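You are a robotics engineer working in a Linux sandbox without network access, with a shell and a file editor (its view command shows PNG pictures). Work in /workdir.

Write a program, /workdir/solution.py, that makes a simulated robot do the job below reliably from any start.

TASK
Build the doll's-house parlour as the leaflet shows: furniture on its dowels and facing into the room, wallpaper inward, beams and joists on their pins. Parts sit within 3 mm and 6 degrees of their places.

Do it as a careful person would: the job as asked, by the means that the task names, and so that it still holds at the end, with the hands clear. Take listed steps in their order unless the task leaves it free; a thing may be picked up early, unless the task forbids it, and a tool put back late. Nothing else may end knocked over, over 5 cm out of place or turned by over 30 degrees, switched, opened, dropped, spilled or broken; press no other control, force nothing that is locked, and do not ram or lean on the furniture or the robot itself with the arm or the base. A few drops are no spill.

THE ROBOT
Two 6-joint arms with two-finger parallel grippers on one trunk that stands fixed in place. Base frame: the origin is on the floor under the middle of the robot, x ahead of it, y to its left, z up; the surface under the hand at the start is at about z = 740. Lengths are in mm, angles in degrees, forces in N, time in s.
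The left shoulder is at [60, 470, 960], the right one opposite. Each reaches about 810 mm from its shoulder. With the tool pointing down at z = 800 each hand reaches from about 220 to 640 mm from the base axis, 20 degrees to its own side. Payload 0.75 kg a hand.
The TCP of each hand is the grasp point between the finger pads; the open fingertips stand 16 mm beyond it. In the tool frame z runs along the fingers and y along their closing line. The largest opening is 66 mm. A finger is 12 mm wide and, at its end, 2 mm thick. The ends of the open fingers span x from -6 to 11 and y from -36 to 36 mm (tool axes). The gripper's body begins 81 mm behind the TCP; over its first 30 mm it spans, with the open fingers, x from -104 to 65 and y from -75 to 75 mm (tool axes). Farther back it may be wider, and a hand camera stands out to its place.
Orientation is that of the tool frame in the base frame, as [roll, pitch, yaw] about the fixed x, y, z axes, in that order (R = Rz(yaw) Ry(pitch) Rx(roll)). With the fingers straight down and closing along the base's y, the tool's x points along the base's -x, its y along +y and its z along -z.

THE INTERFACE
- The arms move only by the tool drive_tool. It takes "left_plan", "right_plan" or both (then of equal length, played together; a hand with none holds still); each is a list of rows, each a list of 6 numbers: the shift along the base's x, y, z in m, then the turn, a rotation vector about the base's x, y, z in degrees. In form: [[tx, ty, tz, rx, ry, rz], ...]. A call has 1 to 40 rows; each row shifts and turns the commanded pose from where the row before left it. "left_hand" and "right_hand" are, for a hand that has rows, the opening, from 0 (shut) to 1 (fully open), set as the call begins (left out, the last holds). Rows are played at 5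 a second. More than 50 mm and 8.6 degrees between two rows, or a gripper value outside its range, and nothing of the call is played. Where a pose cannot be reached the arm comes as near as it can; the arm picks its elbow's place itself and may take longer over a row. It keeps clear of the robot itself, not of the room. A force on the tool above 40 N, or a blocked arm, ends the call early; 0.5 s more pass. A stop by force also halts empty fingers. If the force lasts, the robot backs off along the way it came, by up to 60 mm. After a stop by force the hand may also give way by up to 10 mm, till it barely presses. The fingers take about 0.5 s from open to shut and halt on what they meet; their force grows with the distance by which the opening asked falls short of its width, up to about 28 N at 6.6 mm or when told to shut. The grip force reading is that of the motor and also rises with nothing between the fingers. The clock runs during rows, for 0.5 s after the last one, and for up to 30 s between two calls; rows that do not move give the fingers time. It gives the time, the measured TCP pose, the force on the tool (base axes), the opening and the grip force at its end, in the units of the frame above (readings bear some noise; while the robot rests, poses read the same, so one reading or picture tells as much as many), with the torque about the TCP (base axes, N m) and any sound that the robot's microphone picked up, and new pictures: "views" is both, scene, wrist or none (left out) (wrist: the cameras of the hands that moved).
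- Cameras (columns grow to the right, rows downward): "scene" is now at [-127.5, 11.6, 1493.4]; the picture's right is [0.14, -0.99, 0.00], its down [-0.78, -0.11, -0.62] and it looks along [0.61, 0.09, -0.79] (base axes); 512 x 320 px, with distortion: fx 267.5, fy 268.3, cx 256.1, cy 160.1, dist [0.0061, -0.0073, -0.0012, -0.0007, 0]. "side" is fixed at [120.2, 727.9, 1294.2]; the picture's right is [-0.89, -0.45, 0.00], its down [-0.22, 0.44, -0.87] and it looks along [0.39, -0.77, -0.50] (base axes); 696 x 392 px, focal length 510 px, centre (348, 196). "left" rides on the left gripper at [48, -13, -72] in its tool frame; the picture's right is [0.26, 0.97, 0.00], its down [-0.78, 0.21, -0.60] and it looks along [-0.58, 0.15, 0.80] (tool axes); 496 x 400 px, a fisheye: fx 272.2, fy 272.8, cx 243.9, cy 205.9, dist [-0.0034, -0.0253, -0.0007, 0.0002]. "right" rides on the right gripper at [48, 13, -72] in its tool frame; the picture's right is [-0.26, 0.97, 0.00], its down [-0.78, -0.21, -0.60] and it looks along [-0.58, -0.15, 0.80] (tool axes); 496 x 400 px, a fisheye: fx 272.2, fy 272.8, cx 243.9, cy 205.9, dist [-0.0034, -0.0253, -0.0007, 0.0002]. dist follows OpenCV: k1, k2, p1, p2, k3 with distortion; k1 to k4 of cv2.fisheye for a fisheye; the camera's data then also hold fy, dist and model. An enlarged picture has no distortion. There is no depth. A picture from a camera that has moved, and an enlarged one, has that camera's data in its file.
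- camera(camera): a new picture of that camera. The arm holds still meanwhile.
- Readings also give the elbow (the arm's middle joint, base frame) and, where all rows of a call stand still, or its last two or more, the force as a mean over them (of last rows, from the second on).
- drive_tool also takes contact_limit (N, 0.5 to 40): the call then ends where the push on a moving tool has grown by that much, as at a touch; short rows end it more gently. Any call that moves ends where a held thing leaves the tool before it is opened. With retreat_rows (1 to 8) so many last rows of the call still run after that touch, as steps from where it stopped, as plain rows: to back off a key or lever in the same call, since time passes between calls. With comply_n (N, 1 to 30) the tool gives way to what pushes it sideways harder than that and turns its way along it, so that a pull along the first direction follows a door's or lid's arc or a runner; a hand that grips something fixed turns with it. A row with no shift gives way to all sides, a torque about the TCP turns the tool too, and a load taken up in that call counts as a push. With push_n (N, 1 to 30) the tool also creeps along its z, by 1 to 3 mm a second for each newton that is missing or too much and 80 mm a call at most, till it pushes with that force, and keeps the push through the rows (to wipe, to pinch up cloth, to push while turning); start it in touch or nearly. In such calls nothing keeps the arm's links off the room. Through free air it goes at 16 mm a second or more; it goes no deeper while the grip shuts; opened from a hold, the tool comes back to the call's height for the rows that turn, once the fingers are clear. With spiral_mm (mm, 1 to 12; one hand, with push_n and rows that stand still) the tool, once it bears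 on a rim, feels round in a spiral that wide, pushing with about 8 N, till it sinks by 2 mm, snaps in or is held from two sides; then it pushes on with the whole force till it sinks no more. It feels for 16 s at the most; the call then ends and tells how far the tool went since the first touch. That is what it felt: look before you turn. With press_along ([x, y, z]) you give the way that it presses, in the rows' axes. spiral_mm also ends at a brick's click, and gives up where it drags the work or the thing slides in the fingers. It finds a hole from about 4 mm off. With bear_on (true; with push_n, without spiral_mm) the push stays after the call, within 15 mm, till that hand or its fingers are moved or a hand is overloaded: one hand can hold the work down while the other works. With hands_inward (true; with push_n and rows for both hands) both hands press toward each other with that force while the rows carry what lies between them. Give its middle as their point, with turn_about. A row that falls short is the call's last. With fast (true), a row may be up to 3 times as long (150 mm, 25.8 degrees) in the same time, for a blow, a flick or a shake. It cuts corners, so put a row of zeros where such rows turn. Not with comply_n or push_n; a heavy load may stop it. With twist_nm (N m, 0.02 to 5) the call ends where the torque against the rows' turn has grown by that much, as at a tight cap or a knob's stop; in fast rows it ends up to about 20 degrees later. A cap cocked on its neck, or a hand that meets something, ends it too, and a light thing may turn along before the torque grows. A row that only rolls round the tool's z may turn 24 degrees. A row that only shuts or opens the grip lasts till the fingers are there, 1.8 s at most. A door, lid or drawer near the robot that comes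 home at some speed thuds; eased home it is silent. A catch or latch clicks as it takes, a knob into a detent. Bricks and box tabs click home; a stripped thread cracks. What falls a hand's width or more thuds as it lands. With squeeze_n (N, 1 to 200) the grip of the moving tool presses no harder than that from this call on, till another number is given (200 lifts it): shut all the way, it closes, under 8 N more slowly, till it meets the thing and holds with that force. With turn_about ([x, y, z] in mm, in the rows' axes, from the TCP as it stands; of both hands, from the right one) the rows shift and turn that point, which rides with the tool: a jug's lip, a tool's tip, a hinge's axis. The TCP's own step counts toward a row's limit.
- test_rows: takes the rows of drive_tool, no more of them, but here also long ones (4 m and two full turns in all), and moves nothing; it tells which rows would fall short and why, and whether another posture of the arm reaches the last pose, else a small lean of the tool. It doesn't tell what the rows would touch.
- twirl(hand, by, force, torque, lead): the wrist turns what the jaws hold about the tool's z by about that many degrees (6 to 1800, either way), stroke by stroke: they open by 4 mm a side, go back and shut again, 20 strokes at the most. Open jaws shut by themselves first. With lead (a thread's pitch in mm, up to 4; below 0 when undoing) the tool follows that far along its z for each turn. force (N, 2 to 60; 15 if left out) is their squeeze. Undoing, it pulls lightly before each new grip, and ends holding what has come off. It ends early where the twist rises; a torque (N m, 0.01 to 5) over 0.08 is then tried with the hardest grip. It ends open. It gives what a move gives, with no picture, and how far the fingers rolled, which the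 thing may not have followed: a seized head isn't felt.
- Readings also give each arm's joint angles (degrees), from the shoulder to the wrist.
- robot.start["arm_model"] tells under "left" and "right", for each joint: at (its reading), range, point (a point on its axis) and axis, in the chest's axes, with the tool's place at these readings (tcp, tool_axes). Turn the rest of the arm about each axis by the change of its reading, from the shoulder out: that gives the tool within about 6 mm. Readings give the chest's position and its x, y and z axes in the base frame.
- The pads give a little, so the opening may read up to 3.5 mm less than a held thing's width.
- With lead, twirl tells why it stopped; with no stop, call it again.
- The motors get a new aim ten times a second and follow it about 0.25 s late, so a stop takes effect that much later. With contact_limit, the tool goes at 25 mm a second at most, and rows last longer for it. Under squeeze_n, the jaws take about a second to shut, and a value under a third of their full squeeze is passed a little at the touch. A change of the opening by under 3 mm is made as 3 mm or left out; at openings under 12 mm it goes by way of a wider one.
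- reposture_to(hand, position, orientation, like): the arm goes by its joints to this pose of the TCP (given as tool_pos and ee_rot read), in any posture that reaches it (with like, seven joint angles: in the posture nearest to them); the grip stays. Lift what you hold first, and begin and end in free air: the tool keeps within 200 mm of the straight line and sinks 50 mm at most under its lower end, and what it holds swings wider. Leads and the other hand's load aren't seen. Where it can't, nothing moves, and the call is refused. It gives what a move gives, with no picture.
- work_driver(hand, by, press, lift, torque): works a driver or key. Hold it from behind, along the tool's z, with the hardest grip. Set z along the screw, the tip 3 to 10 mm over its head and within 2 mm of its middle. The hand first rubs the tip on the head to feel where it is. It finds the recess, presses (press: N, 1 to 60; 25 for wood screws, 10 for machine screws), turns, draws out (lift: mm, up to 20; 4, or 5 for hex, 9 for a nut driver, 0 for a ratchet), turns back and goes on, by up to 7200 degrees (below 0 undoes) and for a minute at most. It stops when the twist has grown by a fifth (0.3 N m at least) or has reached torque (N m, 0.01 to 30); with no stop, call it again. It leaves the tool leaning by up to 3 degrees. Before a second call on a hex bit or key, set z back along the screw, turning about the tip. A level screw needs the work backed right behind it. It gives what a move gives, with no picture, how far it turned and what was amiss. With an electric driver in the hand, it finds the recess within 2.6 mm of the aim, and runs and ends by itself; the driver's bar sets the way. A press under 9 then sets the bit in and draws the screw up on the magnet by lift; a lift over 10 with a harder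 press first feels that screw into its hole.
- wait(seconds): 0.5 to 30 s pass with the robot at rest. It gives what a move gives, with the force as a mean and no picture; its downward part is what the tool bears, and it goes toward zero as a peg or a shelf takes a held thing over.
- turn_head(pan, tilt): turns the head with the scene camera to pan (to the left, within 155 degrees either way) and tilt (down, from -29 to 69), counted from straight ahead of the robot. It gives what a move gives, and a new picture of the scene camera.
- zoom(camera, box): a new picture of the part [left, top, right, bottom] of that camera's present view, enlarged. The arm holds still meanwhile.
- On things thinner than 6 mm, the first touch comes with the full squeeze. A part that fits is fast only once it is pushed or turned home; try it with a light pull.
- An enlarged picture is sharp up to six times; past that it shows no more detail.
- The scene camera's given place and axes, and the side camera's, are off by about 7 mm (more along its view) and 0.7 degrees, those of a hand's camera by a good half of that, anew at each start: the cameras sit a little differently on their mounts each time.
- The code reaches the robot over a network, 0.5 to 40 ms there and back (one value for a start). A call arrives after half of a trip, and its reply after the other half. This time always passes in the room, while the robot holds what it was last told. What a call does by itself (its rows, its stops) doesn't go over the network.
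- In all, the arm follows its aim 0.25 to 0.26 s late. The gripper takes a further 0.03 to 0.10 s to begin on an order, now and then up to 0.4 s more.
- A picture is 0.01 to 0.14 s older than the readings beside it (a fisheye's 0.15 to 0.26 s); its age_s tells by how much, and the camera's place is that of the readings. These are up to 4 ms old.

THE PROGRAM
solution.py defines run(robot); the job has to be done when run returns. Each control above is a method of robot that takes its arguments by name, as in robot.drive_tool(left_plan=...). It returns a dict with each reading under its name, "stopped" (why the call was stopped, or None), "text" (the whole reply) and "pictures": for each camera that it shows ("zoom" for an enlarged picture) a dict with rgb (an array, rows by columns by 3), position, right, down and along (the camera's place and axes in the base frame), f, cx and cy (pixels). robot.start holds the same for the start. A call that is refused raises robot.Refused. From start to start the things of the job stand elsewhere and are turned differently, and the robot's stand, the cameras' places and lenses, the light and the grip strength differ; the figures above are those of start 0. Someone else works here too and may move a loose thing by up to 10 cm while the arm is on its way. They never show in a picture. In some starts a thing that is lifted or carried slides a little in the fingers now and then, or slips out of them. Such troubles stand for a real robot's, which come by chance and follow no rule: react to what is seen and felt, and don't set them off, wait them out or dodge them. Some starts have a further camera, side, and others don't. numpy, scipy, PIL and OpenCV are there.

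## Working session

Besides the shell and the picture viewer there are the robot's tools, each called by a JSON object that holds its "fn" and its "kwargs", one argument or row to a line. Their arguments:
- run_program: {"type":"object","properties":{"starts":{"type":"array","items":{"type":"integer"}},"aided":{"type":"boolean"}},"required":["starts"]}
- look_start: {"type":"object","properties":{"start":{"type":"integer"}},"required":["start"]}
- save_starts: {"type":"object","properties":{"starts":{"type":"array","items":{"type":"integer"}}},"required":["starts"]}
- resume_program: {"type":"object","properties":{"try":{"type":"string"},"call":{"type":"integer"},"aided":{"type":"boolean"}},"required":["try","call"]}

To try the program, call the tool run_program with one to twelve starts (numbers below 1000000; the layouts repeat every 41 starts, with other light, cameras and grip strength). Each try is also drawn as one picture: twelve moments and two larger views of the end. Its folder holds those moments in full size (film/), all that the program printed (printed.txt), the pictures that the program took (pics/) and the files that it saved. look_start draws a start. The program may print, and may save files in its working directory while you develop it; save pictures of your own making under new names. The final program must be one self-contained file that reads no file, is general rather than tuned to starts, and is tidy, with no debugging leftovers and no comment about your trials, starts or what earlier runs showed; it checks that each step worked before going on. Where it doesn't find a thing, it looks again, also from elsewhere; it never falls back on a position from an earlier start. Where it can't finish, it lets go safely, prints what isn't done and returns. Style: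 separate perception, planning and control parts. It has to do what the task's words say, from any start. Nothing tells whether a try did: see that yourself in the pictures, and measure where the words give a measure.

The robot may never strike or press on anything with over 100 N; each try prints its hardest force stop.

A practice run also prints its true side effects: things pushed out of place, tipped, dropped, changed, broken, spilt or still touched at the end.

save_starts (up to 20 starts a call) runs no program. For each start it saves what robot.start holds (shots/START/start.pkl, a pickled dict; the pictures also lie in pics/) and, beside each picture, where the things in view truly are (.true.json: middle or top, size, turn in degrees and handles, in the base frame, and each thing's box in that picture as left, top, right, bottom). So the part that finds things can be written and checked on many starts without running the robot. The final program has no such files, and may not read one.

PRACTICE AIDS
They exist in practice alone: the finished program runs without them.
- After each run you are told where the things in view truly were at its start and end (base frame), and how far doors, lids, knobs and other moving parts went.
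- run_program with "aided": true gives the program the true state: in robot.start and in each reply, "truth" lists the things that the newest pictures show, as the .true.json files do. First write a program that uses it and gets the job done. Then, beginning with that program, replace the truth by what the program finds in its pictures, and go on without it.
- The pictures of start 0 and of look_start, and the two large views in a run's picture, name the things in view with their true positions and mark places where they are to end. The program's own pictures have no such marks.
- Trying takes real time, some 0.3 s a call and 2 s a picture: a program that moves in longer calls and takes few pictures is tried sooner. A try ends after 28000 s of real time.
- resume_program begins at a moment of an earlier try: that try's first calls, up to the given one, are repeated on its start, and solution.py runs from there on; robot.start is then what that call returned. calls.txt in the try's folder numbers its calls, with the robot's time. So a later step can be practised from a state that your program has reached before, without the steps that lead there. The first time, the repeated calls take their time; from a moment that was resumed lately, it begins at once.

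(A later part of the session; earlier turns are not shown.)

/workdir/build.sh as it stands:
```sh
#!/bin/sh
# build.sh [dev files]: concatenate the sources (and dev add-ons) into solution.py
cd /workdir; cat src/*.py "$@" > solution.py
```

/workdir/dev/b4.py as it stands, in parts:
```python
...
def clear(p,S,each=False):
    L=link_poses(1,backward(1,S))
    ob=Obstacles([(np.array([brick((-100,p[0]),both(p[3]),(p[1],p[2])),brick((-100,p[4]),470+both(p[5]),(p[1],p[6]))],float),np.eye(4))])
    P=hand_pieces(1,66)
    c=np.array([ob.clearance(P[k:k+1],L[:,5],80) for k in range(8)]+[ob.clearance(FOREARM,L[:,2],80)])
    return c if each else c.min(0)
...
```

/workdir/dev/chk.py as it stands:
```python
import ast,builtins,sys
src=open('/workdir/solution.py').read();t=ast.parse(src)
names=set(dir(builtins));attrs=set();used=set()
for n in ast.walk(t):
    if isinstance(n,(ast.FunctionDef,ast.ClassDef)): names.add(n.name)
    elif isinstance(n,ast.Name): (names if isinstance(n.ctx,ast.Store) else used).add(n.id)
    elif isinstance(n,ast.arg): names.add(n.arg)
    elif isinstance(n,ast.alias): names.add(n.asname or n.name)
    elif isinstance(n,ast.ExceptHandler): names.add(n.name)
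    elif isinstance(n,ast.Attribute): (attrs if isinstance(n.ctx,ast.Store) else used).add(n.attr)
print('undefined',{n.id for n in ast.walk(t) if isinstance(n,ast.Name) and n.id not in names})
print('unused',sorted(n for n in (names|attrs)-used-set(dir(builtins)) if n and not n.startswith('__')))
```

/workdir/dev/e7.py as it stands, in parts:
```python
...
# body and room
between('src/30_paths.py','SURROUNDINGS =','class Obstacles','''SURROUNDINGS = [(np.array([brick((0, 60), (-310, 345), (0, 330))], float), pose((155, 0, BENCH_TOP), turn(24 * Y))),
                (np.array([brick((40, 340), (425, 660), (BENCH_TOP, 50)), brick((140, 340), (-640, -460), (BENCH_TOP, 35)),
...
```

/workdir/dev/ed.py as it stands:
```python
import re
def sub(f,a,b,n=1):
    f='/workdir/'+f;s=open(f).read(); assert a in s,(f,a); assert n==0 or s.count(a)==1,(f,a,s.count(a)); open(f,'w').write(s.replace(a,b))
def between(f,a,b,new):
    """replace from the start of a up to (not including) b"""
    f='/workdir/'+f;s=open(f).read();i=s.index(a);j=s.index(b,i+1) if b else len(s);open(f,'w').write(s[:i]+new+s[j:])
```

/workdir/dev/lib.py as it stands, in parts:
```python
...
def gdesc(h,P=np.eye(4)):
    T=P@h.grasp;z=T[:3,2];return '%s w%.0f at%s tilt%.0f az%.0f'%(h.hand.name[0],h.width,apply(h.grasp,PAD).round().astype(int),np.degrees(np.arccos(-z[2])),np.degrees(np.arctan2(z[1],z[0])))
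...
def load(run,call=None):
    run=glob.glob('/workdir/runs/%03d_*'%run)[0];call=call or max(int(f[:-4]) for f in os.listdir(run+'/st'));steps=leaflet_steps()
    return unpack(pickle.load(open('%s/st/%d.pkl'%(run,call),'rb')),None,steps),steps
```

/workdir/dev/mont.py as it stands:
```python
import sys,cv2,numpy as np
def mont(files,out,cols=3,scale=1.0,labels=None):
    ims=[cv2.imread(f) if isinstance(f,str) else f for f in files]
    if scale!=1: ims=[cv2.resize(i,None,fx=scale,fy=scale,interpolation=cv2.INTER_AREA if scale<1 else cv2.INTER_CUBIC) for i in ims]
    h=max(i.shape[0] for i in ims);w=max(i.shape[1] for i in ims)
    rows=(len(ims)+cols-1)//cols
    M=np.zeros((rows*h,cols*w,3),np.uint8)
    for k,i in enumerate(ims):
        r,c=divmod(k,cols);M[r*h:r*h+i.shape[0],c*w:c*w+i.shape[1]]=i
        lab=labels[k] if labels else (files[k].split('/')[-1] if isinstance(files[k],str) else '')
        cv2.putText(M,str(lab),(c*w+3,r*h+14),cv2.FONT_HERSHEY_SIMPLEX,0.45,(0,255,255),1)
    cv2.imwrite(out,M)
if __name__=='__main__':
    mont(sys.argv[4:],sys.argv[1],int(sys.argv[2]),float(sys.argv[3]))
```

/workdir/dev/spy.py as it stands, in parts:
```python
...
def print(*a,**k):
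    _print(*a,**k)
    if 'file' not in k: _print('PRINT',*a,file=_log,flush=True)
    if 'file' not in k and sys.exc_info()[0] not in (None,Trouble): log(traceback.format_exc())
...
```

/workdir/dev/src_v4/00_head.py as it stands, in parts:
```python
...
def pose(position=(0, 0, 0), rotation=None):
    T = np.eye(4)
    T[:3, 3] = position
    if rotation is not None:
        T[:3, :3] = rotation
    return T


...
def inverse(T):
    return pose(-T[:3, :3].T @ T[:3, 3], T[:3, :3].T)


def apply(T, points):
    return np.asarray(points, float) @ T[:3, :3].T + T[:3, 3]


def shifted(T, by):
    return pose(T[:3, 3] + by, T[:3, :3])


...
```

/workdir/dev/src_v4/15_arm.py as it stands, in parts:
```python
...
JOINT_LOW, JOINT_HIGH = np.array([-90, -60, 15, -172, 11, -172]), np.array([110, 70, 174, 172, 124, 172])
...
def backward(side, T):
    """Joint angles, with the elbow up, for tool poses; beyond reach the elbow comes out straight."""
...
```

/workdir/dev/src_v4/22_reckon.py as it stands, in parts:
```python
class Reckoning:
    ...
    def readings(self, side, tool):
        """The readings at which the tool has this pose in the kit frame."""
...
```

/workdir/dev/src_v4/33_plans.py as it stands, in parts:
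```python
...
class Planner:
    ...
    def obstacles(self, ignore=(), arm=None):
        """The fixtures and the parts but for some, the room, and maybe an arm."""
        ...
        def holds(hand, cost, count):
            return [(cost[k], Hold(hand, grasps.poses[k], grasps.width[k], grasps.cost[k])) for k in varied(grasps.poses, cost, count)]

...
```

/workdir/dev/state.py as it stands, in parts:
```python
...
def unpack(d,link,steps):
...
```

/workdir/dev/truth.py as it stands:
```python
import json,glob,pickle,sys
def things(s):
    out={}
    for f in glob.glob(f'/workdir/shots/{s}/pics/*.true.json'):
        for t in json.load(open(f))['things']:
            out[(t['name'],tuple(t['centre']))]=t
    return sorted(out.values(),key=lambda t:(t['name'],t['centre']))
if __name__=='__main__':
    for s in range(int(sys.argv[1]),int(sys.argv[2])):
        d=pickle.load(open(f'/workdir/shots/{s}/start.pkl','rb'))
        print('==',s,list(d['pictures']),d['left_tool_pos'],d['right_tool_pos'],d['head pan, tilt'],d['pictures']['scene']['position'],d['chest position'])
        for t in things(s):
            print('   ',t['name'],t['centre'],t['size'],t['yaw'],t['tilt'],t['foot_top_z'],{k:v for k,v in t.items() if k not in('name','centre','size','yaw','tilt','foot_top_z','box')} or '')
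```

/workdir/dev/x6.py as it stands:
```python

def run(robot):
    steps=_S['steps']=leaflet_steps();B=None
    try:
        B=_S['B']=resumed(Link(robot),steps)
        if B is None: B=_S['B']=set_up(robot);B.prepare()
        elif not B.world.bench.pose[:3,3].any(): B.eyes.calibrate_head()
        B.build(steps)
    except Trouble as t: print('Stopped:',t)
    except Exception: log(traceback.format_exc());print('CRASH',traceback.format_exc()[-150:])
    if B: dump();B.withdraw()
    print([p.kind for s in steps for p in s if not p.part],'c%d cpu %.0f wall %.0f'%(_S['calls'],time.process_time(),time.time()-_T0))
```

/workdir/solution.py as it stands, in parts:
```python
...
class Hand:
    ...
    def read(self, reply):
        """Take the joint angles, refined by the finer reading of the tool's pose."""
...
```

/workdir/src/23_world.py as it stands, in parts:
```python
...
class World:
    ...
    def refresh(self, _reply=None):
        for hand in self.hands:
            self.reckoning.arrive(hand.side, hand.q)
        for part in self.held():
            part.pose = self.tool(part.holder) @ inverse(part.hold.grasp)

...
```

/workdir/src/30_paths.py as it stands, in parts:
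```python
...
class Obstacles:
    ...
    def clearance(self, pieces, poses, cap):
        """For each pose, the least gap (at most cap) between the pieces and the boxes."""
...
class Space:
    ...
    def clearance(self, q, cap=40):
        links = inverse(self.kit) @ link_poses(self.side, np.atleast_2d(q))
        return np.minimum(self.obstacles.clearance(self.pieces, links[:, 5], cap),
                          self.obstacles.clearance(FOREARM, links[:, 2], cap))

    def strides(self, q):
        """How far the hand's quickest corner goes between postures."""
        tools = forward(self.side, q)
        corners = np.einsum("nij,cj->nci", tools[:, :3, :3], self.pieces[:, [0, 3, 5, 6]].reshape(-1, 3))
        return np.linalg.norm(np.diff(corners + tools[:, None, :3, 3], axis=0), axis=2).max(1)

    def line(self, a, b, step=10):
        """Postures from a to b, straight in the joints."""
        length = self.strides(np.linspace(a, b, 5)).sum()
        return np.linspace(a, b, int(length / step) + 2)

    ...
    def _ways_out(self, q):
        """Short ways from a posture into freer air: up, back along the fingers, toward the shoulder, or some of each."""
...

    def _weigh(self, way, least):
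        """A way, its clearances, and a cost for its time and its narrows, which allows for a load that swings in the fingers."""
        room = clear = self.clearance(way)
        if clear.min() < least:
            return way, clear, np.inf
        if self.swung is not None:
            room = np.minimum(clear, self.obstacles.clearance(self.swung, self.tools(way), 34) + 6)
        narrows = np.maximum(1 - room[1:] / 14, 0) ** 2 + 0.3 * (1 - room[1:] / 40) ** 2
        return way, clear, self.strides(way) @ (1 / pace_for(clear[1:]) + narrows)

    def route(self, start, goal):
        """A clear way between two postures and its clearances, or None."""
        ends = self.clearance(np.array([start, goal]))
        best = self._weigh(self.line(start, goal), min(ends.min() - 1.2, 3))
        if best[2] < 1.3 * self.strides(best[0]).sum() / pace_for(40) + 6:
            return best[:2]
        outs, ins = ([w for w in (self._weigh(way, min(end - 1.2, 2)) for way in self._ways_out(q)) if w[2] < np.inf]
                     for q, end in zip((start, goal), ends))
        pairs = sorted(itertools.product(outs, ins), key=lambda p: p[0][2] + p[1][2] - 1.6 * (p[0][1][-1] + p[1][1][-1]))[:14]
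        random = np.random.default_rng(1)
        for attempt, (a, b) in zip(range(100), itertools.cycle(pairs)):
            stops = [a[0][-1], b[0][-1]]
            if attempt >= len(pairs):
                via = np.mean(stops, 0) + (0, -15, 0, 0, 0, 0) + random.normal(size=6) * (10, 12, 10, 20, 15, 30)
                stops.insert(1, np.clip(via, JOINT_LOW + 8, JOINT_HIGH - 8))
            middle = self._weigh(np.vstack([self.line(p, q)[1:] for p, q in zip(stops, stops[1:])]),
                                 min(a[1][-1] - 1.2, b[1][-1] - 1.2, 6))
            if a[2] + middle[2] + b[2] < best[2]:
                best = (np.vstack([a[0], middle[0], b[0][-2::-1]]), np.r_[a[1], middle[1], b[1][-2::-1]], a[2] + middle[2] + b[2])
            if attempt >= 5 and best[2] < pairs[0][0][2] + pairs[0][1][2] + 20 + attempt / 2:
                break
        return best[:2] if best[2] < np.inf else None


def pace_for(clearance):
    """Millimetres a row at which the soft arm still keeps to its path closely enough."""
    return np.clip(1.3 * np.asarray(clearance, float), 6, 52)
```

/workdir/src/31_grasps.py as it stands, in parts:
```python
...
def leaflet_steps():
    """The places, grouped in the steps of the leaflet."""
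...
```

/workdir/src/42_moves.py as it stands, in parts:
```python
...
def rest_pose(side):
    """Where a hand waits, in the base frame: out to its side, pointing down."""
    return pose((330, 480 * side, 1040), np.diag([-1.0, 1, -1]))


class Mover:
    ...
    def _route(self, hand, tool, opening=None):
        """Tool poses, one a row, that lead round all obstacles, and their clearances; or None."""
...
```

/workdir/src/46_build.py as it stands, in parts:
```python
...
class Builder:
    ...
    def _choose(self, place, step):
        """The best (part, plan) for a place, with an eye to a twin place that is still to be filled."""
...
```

```bash
cd /workdir/dev; cat > t1.py <<'E'
from lib import *
steps=leaflet_steps();B=unpack(pickle.load(open('/workdir/runs/037_start66/st/114.pkl','rb')),None,steps)
w,P,M=B.world,B.planner,B.mover
h=w.hands[0];t=time.time();r=M._route(h,inverse(w.reckoning.kit)@rest_pose(1));print(r and r[1].round(),time.time()-t)
steps=leaflet_steps();B=unpack(pickle.load(open('/workdir/runs/037_start50/st/664.pkl','rb')),None,steps)
w,P,M=B.world,B.planner,B.mover
for h in w.hands:
    t=time.time();r=M._route(h,inverse(w.reckoning.kit)@rest_pose(h.side));print(r and r[1].round(),time.time()-t)
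    h.q=backward(h.side,rest_pose(h.side))
place=steps[5][0];place.part=None
part,plan=B._choose(place,steps[5]);print(part.pose[:3,3],[gdesc(h) for h in plan.holds],plan.cost)
hold=plan.holds[0];h=hold.hand
t=time.time();r=M._route(h,part.pose@hold.grasp@pose(-34*Z));print(r and r[1].round(),time.time()-t)
tool=shifted(part.pose@hold.grasp,28*Z)@pose(-4*Z)
h.q=w.reckoning.readings(h.side,tool);h.opening=16.6;part.hold=hold;w.refresh()
plan=P.plan(part,place);print([gdesc(h) for h in plan.holds],plan.meetings[0][:3,3])
t=time.time();way,clear=M._route(h,plan.meetings[0]@hold.grasp);print(time.time()-t)
for T,c in zip(way,clear):
    at=T@inverse(hold.grasp);print(T[:3,3].round(),'%.0f'%c,apply(at,part.feet).round().tolist())
E
OMP_NUM_THREADS=1 python3 t1.py
```

```text
None 0.278414249420166
[40. 40. 40. 40. 40. 40. 40. 40. 40. 40. 40.] 0.0034074783325195312
[25. 40. 40. 40. 40. 40. 40. 40. 40. 40. 40. 40. 40. 40. 40.] 0.0038290023803710938
[ 101.53 -275.18    7.74] ['r w18 at[32  0  8] tilt30 az180', 'l w18 at[-18   0   5] tilt60 az-0'] 11.162197556094247
[40. 40. 40. 40. 40. 40. 40. 40. 40. 28. 12.] 0.0036056041717529297
['r w18 at[32  0  8] tilt30 az180', 'l w18 at[-18   0   5] tilt60 az-0'] [-142.85   94.98  103.07]
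0.22433090209960938
[ 101. -342.   96.] 40 [[101.0, -195.0, 82.0], [100.0, -412.0, 85.0]]
[  99. -334.  116.] 40 [[79.0, -189.0, 95.0], [110.0, -404.0, 107.0]]
[  96. -319.  130.] 40 [[54.0, -181.0, 99.0], [121.0, -387.0, 128.0]]
[  93. -305.  146.] 40 [[31.0, -179.0, 102.0], [129.0, -367.0, 150.0]]
[  89. -292.  162.] 40 [[10.0, -181.0, 104.0], [135.0, -345.0, 173.0]]
[  84. -278.  178.] 40 [[-6.0, -186.0, 106.0], [137.0, -321.0, 198.0]]
[  79. -264.  195.] 40 [[-18.0, -195.0, 108.0], [137.0, -296.0, 223.0]]
[  72. -251.  213.] 40 [[-25.0, -206.0, 112.0], [132.0, -270.0, 248.0]]
[  66. -238.  231.] 40 [[-27.0, -218.0, 117.0], [123.0, -244.0, 273.0]]
[  58. -226.  249.] 40 [[-24.0, -231.0, 126.0], [111.0, -218.0, 297.0]]
[  50. -214.  268.] 40 [[-17.0, -242.0, 139.0], [95.0, -193.0, 319.0]]
[  40. -202.  287.] 40 [[-6.0, -251.0, 155.0], [75.0, -169.0, 340.0]]
[  30. -191.  306.] 40 [[7.0, -257.0, 176.0], [54.0, -148.0, 359.0]]
[  19. -180.  326.] 40 [[21.0, -260.0, 202.0], [30.0, -130.0, 376.0]]
[   8. -170.  345.] 40 [[36.0, -259.0, 231.0], [4.0, -115.0, 391.0]]
[  -4. -160.  361.] 40 [[50.0, -253.0, 261.0], [-21.0, -102.0, 400.0]]
[ -11. -142.  343.] 40 [[63.0, -239.0, 260.0], [-40.0, -83.0, 372.0]]
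[ -20. -124.  325.] 40 [[74.0, -217.0, 261.0], [-60.0, -67.0, 343.0]]
[ -31. -106.  307.] 40 [[82.0, -189.0, 262.0], [-81.0, -54.0, 314.0]]
[-44. -87. 288.] 40 [[86.0, -153.0, 264.0], [-102.0, -45.0, 285.0]]
[-59. -67. 270.] 40 [[82.0, -110.0, 263.0], [-123.0, -39.0, 256.0]]
[-75. -49. 252.] 40 [[71.0, -63.0, 259.0], [-143.0, -36.0, 231.0]]
[-93. -32. 235.] 40 [[53.0, -17.0, 252.0], [-159.0, -35.0, 209.0]]
[-110.  -16.  219.] 40 [[29.0, 27.0, 242.0], [-173.0, -35.0, 190.0]]
[-128.   -2.  204.] 40 [[-0.0, 67.0, 228.0], [-185.0, -35.0, 175.0]]
[-147.   10.  190.] 40 [[-33.0, 102.0, 212.0], [-195.0, -34.0, 162.0]]
[-166.   22.  176.] 40 [[-70.0, 133.0, 193.0], [-204.0, -33.0, 152.0]]
[-185.   33.  163.] 40 [[-108.0, 158.0, 171.0], [-213.0, -30.0, 143.0]]
[-196.   43.  146.] 40 [[-137.0, 179.0, 146.0], [-215.0, -24.0, 131.0]]
[-163.   61.  111.] 40 [[-104.0, 196.0, 111.0], [-182.0, -6.0, 95.0]]
```

```bash
cd /workdir/dev; cat > e1.py <<'E'
from ed import *
between('src/30_paths.py','    def _weigh(self','def pace_for','''    def _weigh(self, way, least):
        """A way, its clearances, and a cost for its time and its narrows. A load may swing in the fingers, or fall."""
        room = clear = self.clearance(way)
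        if clear.min() < least:
            return way, clear, np.inf
        cost = 1 / pace_for(clear)
        if self.swung is not None:
            tools = self.tools(way)
            room = np.minimum(clear, self.obstacles.clearance(self.swung, tools, 34) + 6)
            cost += 0.03 * (tools[:, 2, 3] / 250) ** 2
        cost += np.maximum(1 - room / 14, 0) ** 2 + 0.3 * (1 - room / 40) ** 2
        return way, clear, self.strides(way) @ cost[1:]

    def _join(self, out, via, back):
        """The weighed way that leads out, by some postures, and then back along another way out."""
        stops = [out[0][-1], *via, back[0][-1]]
        middle = self._weigh(np.vstack([self.line(p, q)[1:] for p, q in zip(stops, stops[1:])]),
                             min(out[1][-1] - 1.2, back[1][-1] - 1.2, 6))
        return (np.vstack([out[0], middle[0], back[0][-2::-1]]), np.r_[out[1], middle[1], back[1][-2::-1]],
                out[2] + middle[2] + back[2])

    def route(self, start, goal):
        """A clear way between two postures and its clearances, or None."""
        ends = self.clearance(np.array([start, goal]))
        best = self._weigh(self.line(start, goal), min(ends.min() - 1.2, 3))
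        if best[2] < 1.3 * self.strides(best[0]).sum() / pace_for(40) + 6:
            return best[:2]
        outs, ins = ([w for w in (self._weigh(way, min(end - 1.2, 2)) for way in self._ways_out(q)) if w[2] < np.inf]
                     for q, end in zip((start, goal), ends))
        pairs = sorted(itertools.product(outs, ins), key=lambda p: p[0][2] + p[1][2] - 1.6 * (p[0][1][-1] + p[1][1][-1]))[:14]
        random, lead = np.random.default_rng(1), None
        for attempt, (out, back) in zip(range(250), itertools.cycle(pairs)):
            via, scatter = (out[0][-1] + back[0][-1]) / 2, random.normal(size=6) * (10, 14, 14, 25, 18, 35)
            if attempt >= 36 and lead:
                out, via, back = lead[0], lead[1] + 0.4 * scatter, lead[2]
            elif attempt >= len(pairs):
                via += scatter + (0, -12, 0, 0, 0, 0)
            via = np.clip(via, JOINT_LOW + 8, JOINT_HIGH - 8)
            tried = self._join(out, [via], back)
            if tried[2] < best[2]:
                best, lead = tried, (out, via, back)
            if attempt >= 4 and best[2] < pairs[0][0][2] + pairs[0][1][2] + 22 or attempt >= 70 and best[2] < np.inf:
                break
        return best[:2] if best[2] < np.inf else None


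''')
sub('src/30_paths.py','''    def _join(self, out, via, back):
        """The weighed way that leads out, by some postures, and then back along another way out."""
        stops = [out[0][-1], *via, back[0][-1]]
        middle = self._weigh(np.vstack([self.line(p, q)[1:] for p, q in zip(stops, stops[1:])]),
''','''    def _join(self, out, via, back):
        """The weighed way that takes one way out, passes a posture, and ends with another way out, reversed."""
        middle = self._weigh(np.vstack([self.line(out[0][-1], via)[1:], self.line(via, back[0][-1])[1:]]),
''')
sub('src/30_paths.py','self._join(out, [via], back)','self._join(out, via, back)')
E
python3 e1.py; OMP_NUM_THREADS=1 python3 t1.py
```

```text
[30. 20. 23. 27. 21. 15. 10. 19. 40. 40. 40. 40. 40. 40. 40. 40. 40. 40. 40. 40. 40. 40. 40. 40. 40. 40. 40.] 0.3355593681335449
[40. 40. 40. 40. 40. 40. 40. 40. 40. 40. 40.] 0.003504514694213867
[25. 40. 40. 40. 40. 40. 40. 40. 40. 40. 40. 40. 40. 40. 40.] 0.004142045974731445
[ 101.53 -275.18    7.74] ['r w18 at[32  0  8] tilt30 az180', 'l w18 at[-18   0   5] tilt60 az-0'] 11.162197556094247
[40. 40. 40. 40. 40. 40. 40. 40. 40. 28. 12.] 0.004056453704833984
['r w18 at[32  0  8] tilt30 az180', 'l w18 at[-18   0   5] tilt60 az-0'] [-142.85   94.98  103.07]
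0.602553129196167
[ 101. -331.  100.] 40 [[102.0, -184.0, 87.0], [101.0, -401.0, 89.0]]
[  98. -335.  135.] 40 [[91.0, -189.0, 119.0], [103.0, -406.0, 125.0]]
[  91. -316.  137.] 40 [[57.0, -175.0, 111.0], [109.0, -385.0, 131.0]]
[  83. -298.  139.] 40 [[24.0, -168.0, 101.0], [115.0, -362.0, 139.0]]
[  74. -281.  142.] 40 [[-5.0, -167.0, 92.0], [118.0, -337.0, 149.0]]
[  66. -264.  146.] 40 [[-31.0, -171.0, 84.0], [119.0, -310.0, 158.0]]
[  57. -248.  150.] 40 [[-52.0, -180.0, 76.0], [118.0, -280.0, 169.0]]
[  48. -231.  154.] 40 [[-67.0, -191.0, 71.0], [113.0, -250.0, 179.0]]
[  39. -216.  160.] 40 [[-76.0, -204.0, 68.0], [104.0, -219.0, 189.0]]
[  29. -201.  166.] 40 [[-80.0, -218.0, 68.0], [92.0, -189.0, 198.0]]
[  20. -186.  172.] 40 [[-78.0, -230.0, 71.0], [77.0, -160.0, 206.0]]
[  10. -171.  179.] 40 [[-72.0, -241.0, 77.0], [59.0, -132.0, 214.0]]
[  -1. -157.  187.] 40 [[-61.0, -247.0, 88.0], [37.0, -106.0, 221.0]]
[ -12. -142.  196.] 40 [[-47.0, -250.0, 102.0], [13.0, -82.0, 227.0]]
[ -23. -127.  205.] 40 [[-31.0, -247.0, 119.0], [-12.0, -62.0, 232.0]]
[ -35. -113.  215.] 40 [[-14.0, -238.0, 140.0], [-39.0, -44.0, 236.0]]
[-48. -99. 225.] 40 [[1.0, -223.0, 163.0], [-66.0, -31.0, 240.0]]
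[-61. -85. 236.] 40 [[14.0, -202.0, 188.0], [-92.0, -21.0, 244.0]]
[-70. -72. 236.] 40 [[28.0, -176.0, 202.0], [-114.0, -15.0, 236.0]]
[-78. -60. 228.] 40 [[41.0, -145.0, 208.0], [-131.0, -13.0, 220.0]]
[-86. -47. 220.] 40 [[47.0, -109.0, 212.0], [-148.0, -13.0, 206.0]]
[-96. -35. 211.] 40 [[47.0, -69.0, 215.0], [-163.0, -15.0, 192.0]]
[-108.  -22.  203.] 40 [[39.0, -26.0, 215.0], [-175.0, -18.0, 179.0]]
[-121.  -10.  195.] 40 [[23.0, 17.0, 212.0], [-187.0, -22.0, 168.0]]
[-136.    3.  186.] 40 [[-1.0, 60.0, 206.0], [-196.0, -26.0, 158.0]]
[-152.   14.  177.] 40 [[-32.0, 98.0, 196.0], [-203.0, -28.0, 151.0]]
[-169.   24.  168.] 40 [[-68.0, 131.0, 183.0], [-210.0, -29.0, 144.0]]
[-186.   34.  159.] 40 [[-108.0, 158.0, 167.0], [-215.0, -29.0, 140.0]]
[-196.   44.  146.] 40 [[-137.0, 179.0, 146.0], [-215.0, -24.0, 131.0]]
[-163.   61.  111.] 40 [[-104.0, 196.0, 111.0], [-182.0, -6.0, 95.0]]
```

```bash
cd /workdir; rm -f dev/origin.txt; ls dev/overlays 2>/dev/null; python3 dev/chk.py | tail -5; ./build.sh dev/spy.py dev/state.py dev/rec.py dev/x6.py; python3 -c "import ast;ast.parse(open('solution.py').read())"; df -h /workdir | tail -1; du -sh runs
```

```text
dev/overlays
undefined set()
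unused ['_', '_reply', 'ps', 'truth_parts']
/dev/vda        252G   18G   64G  23% /
17G	runs
```

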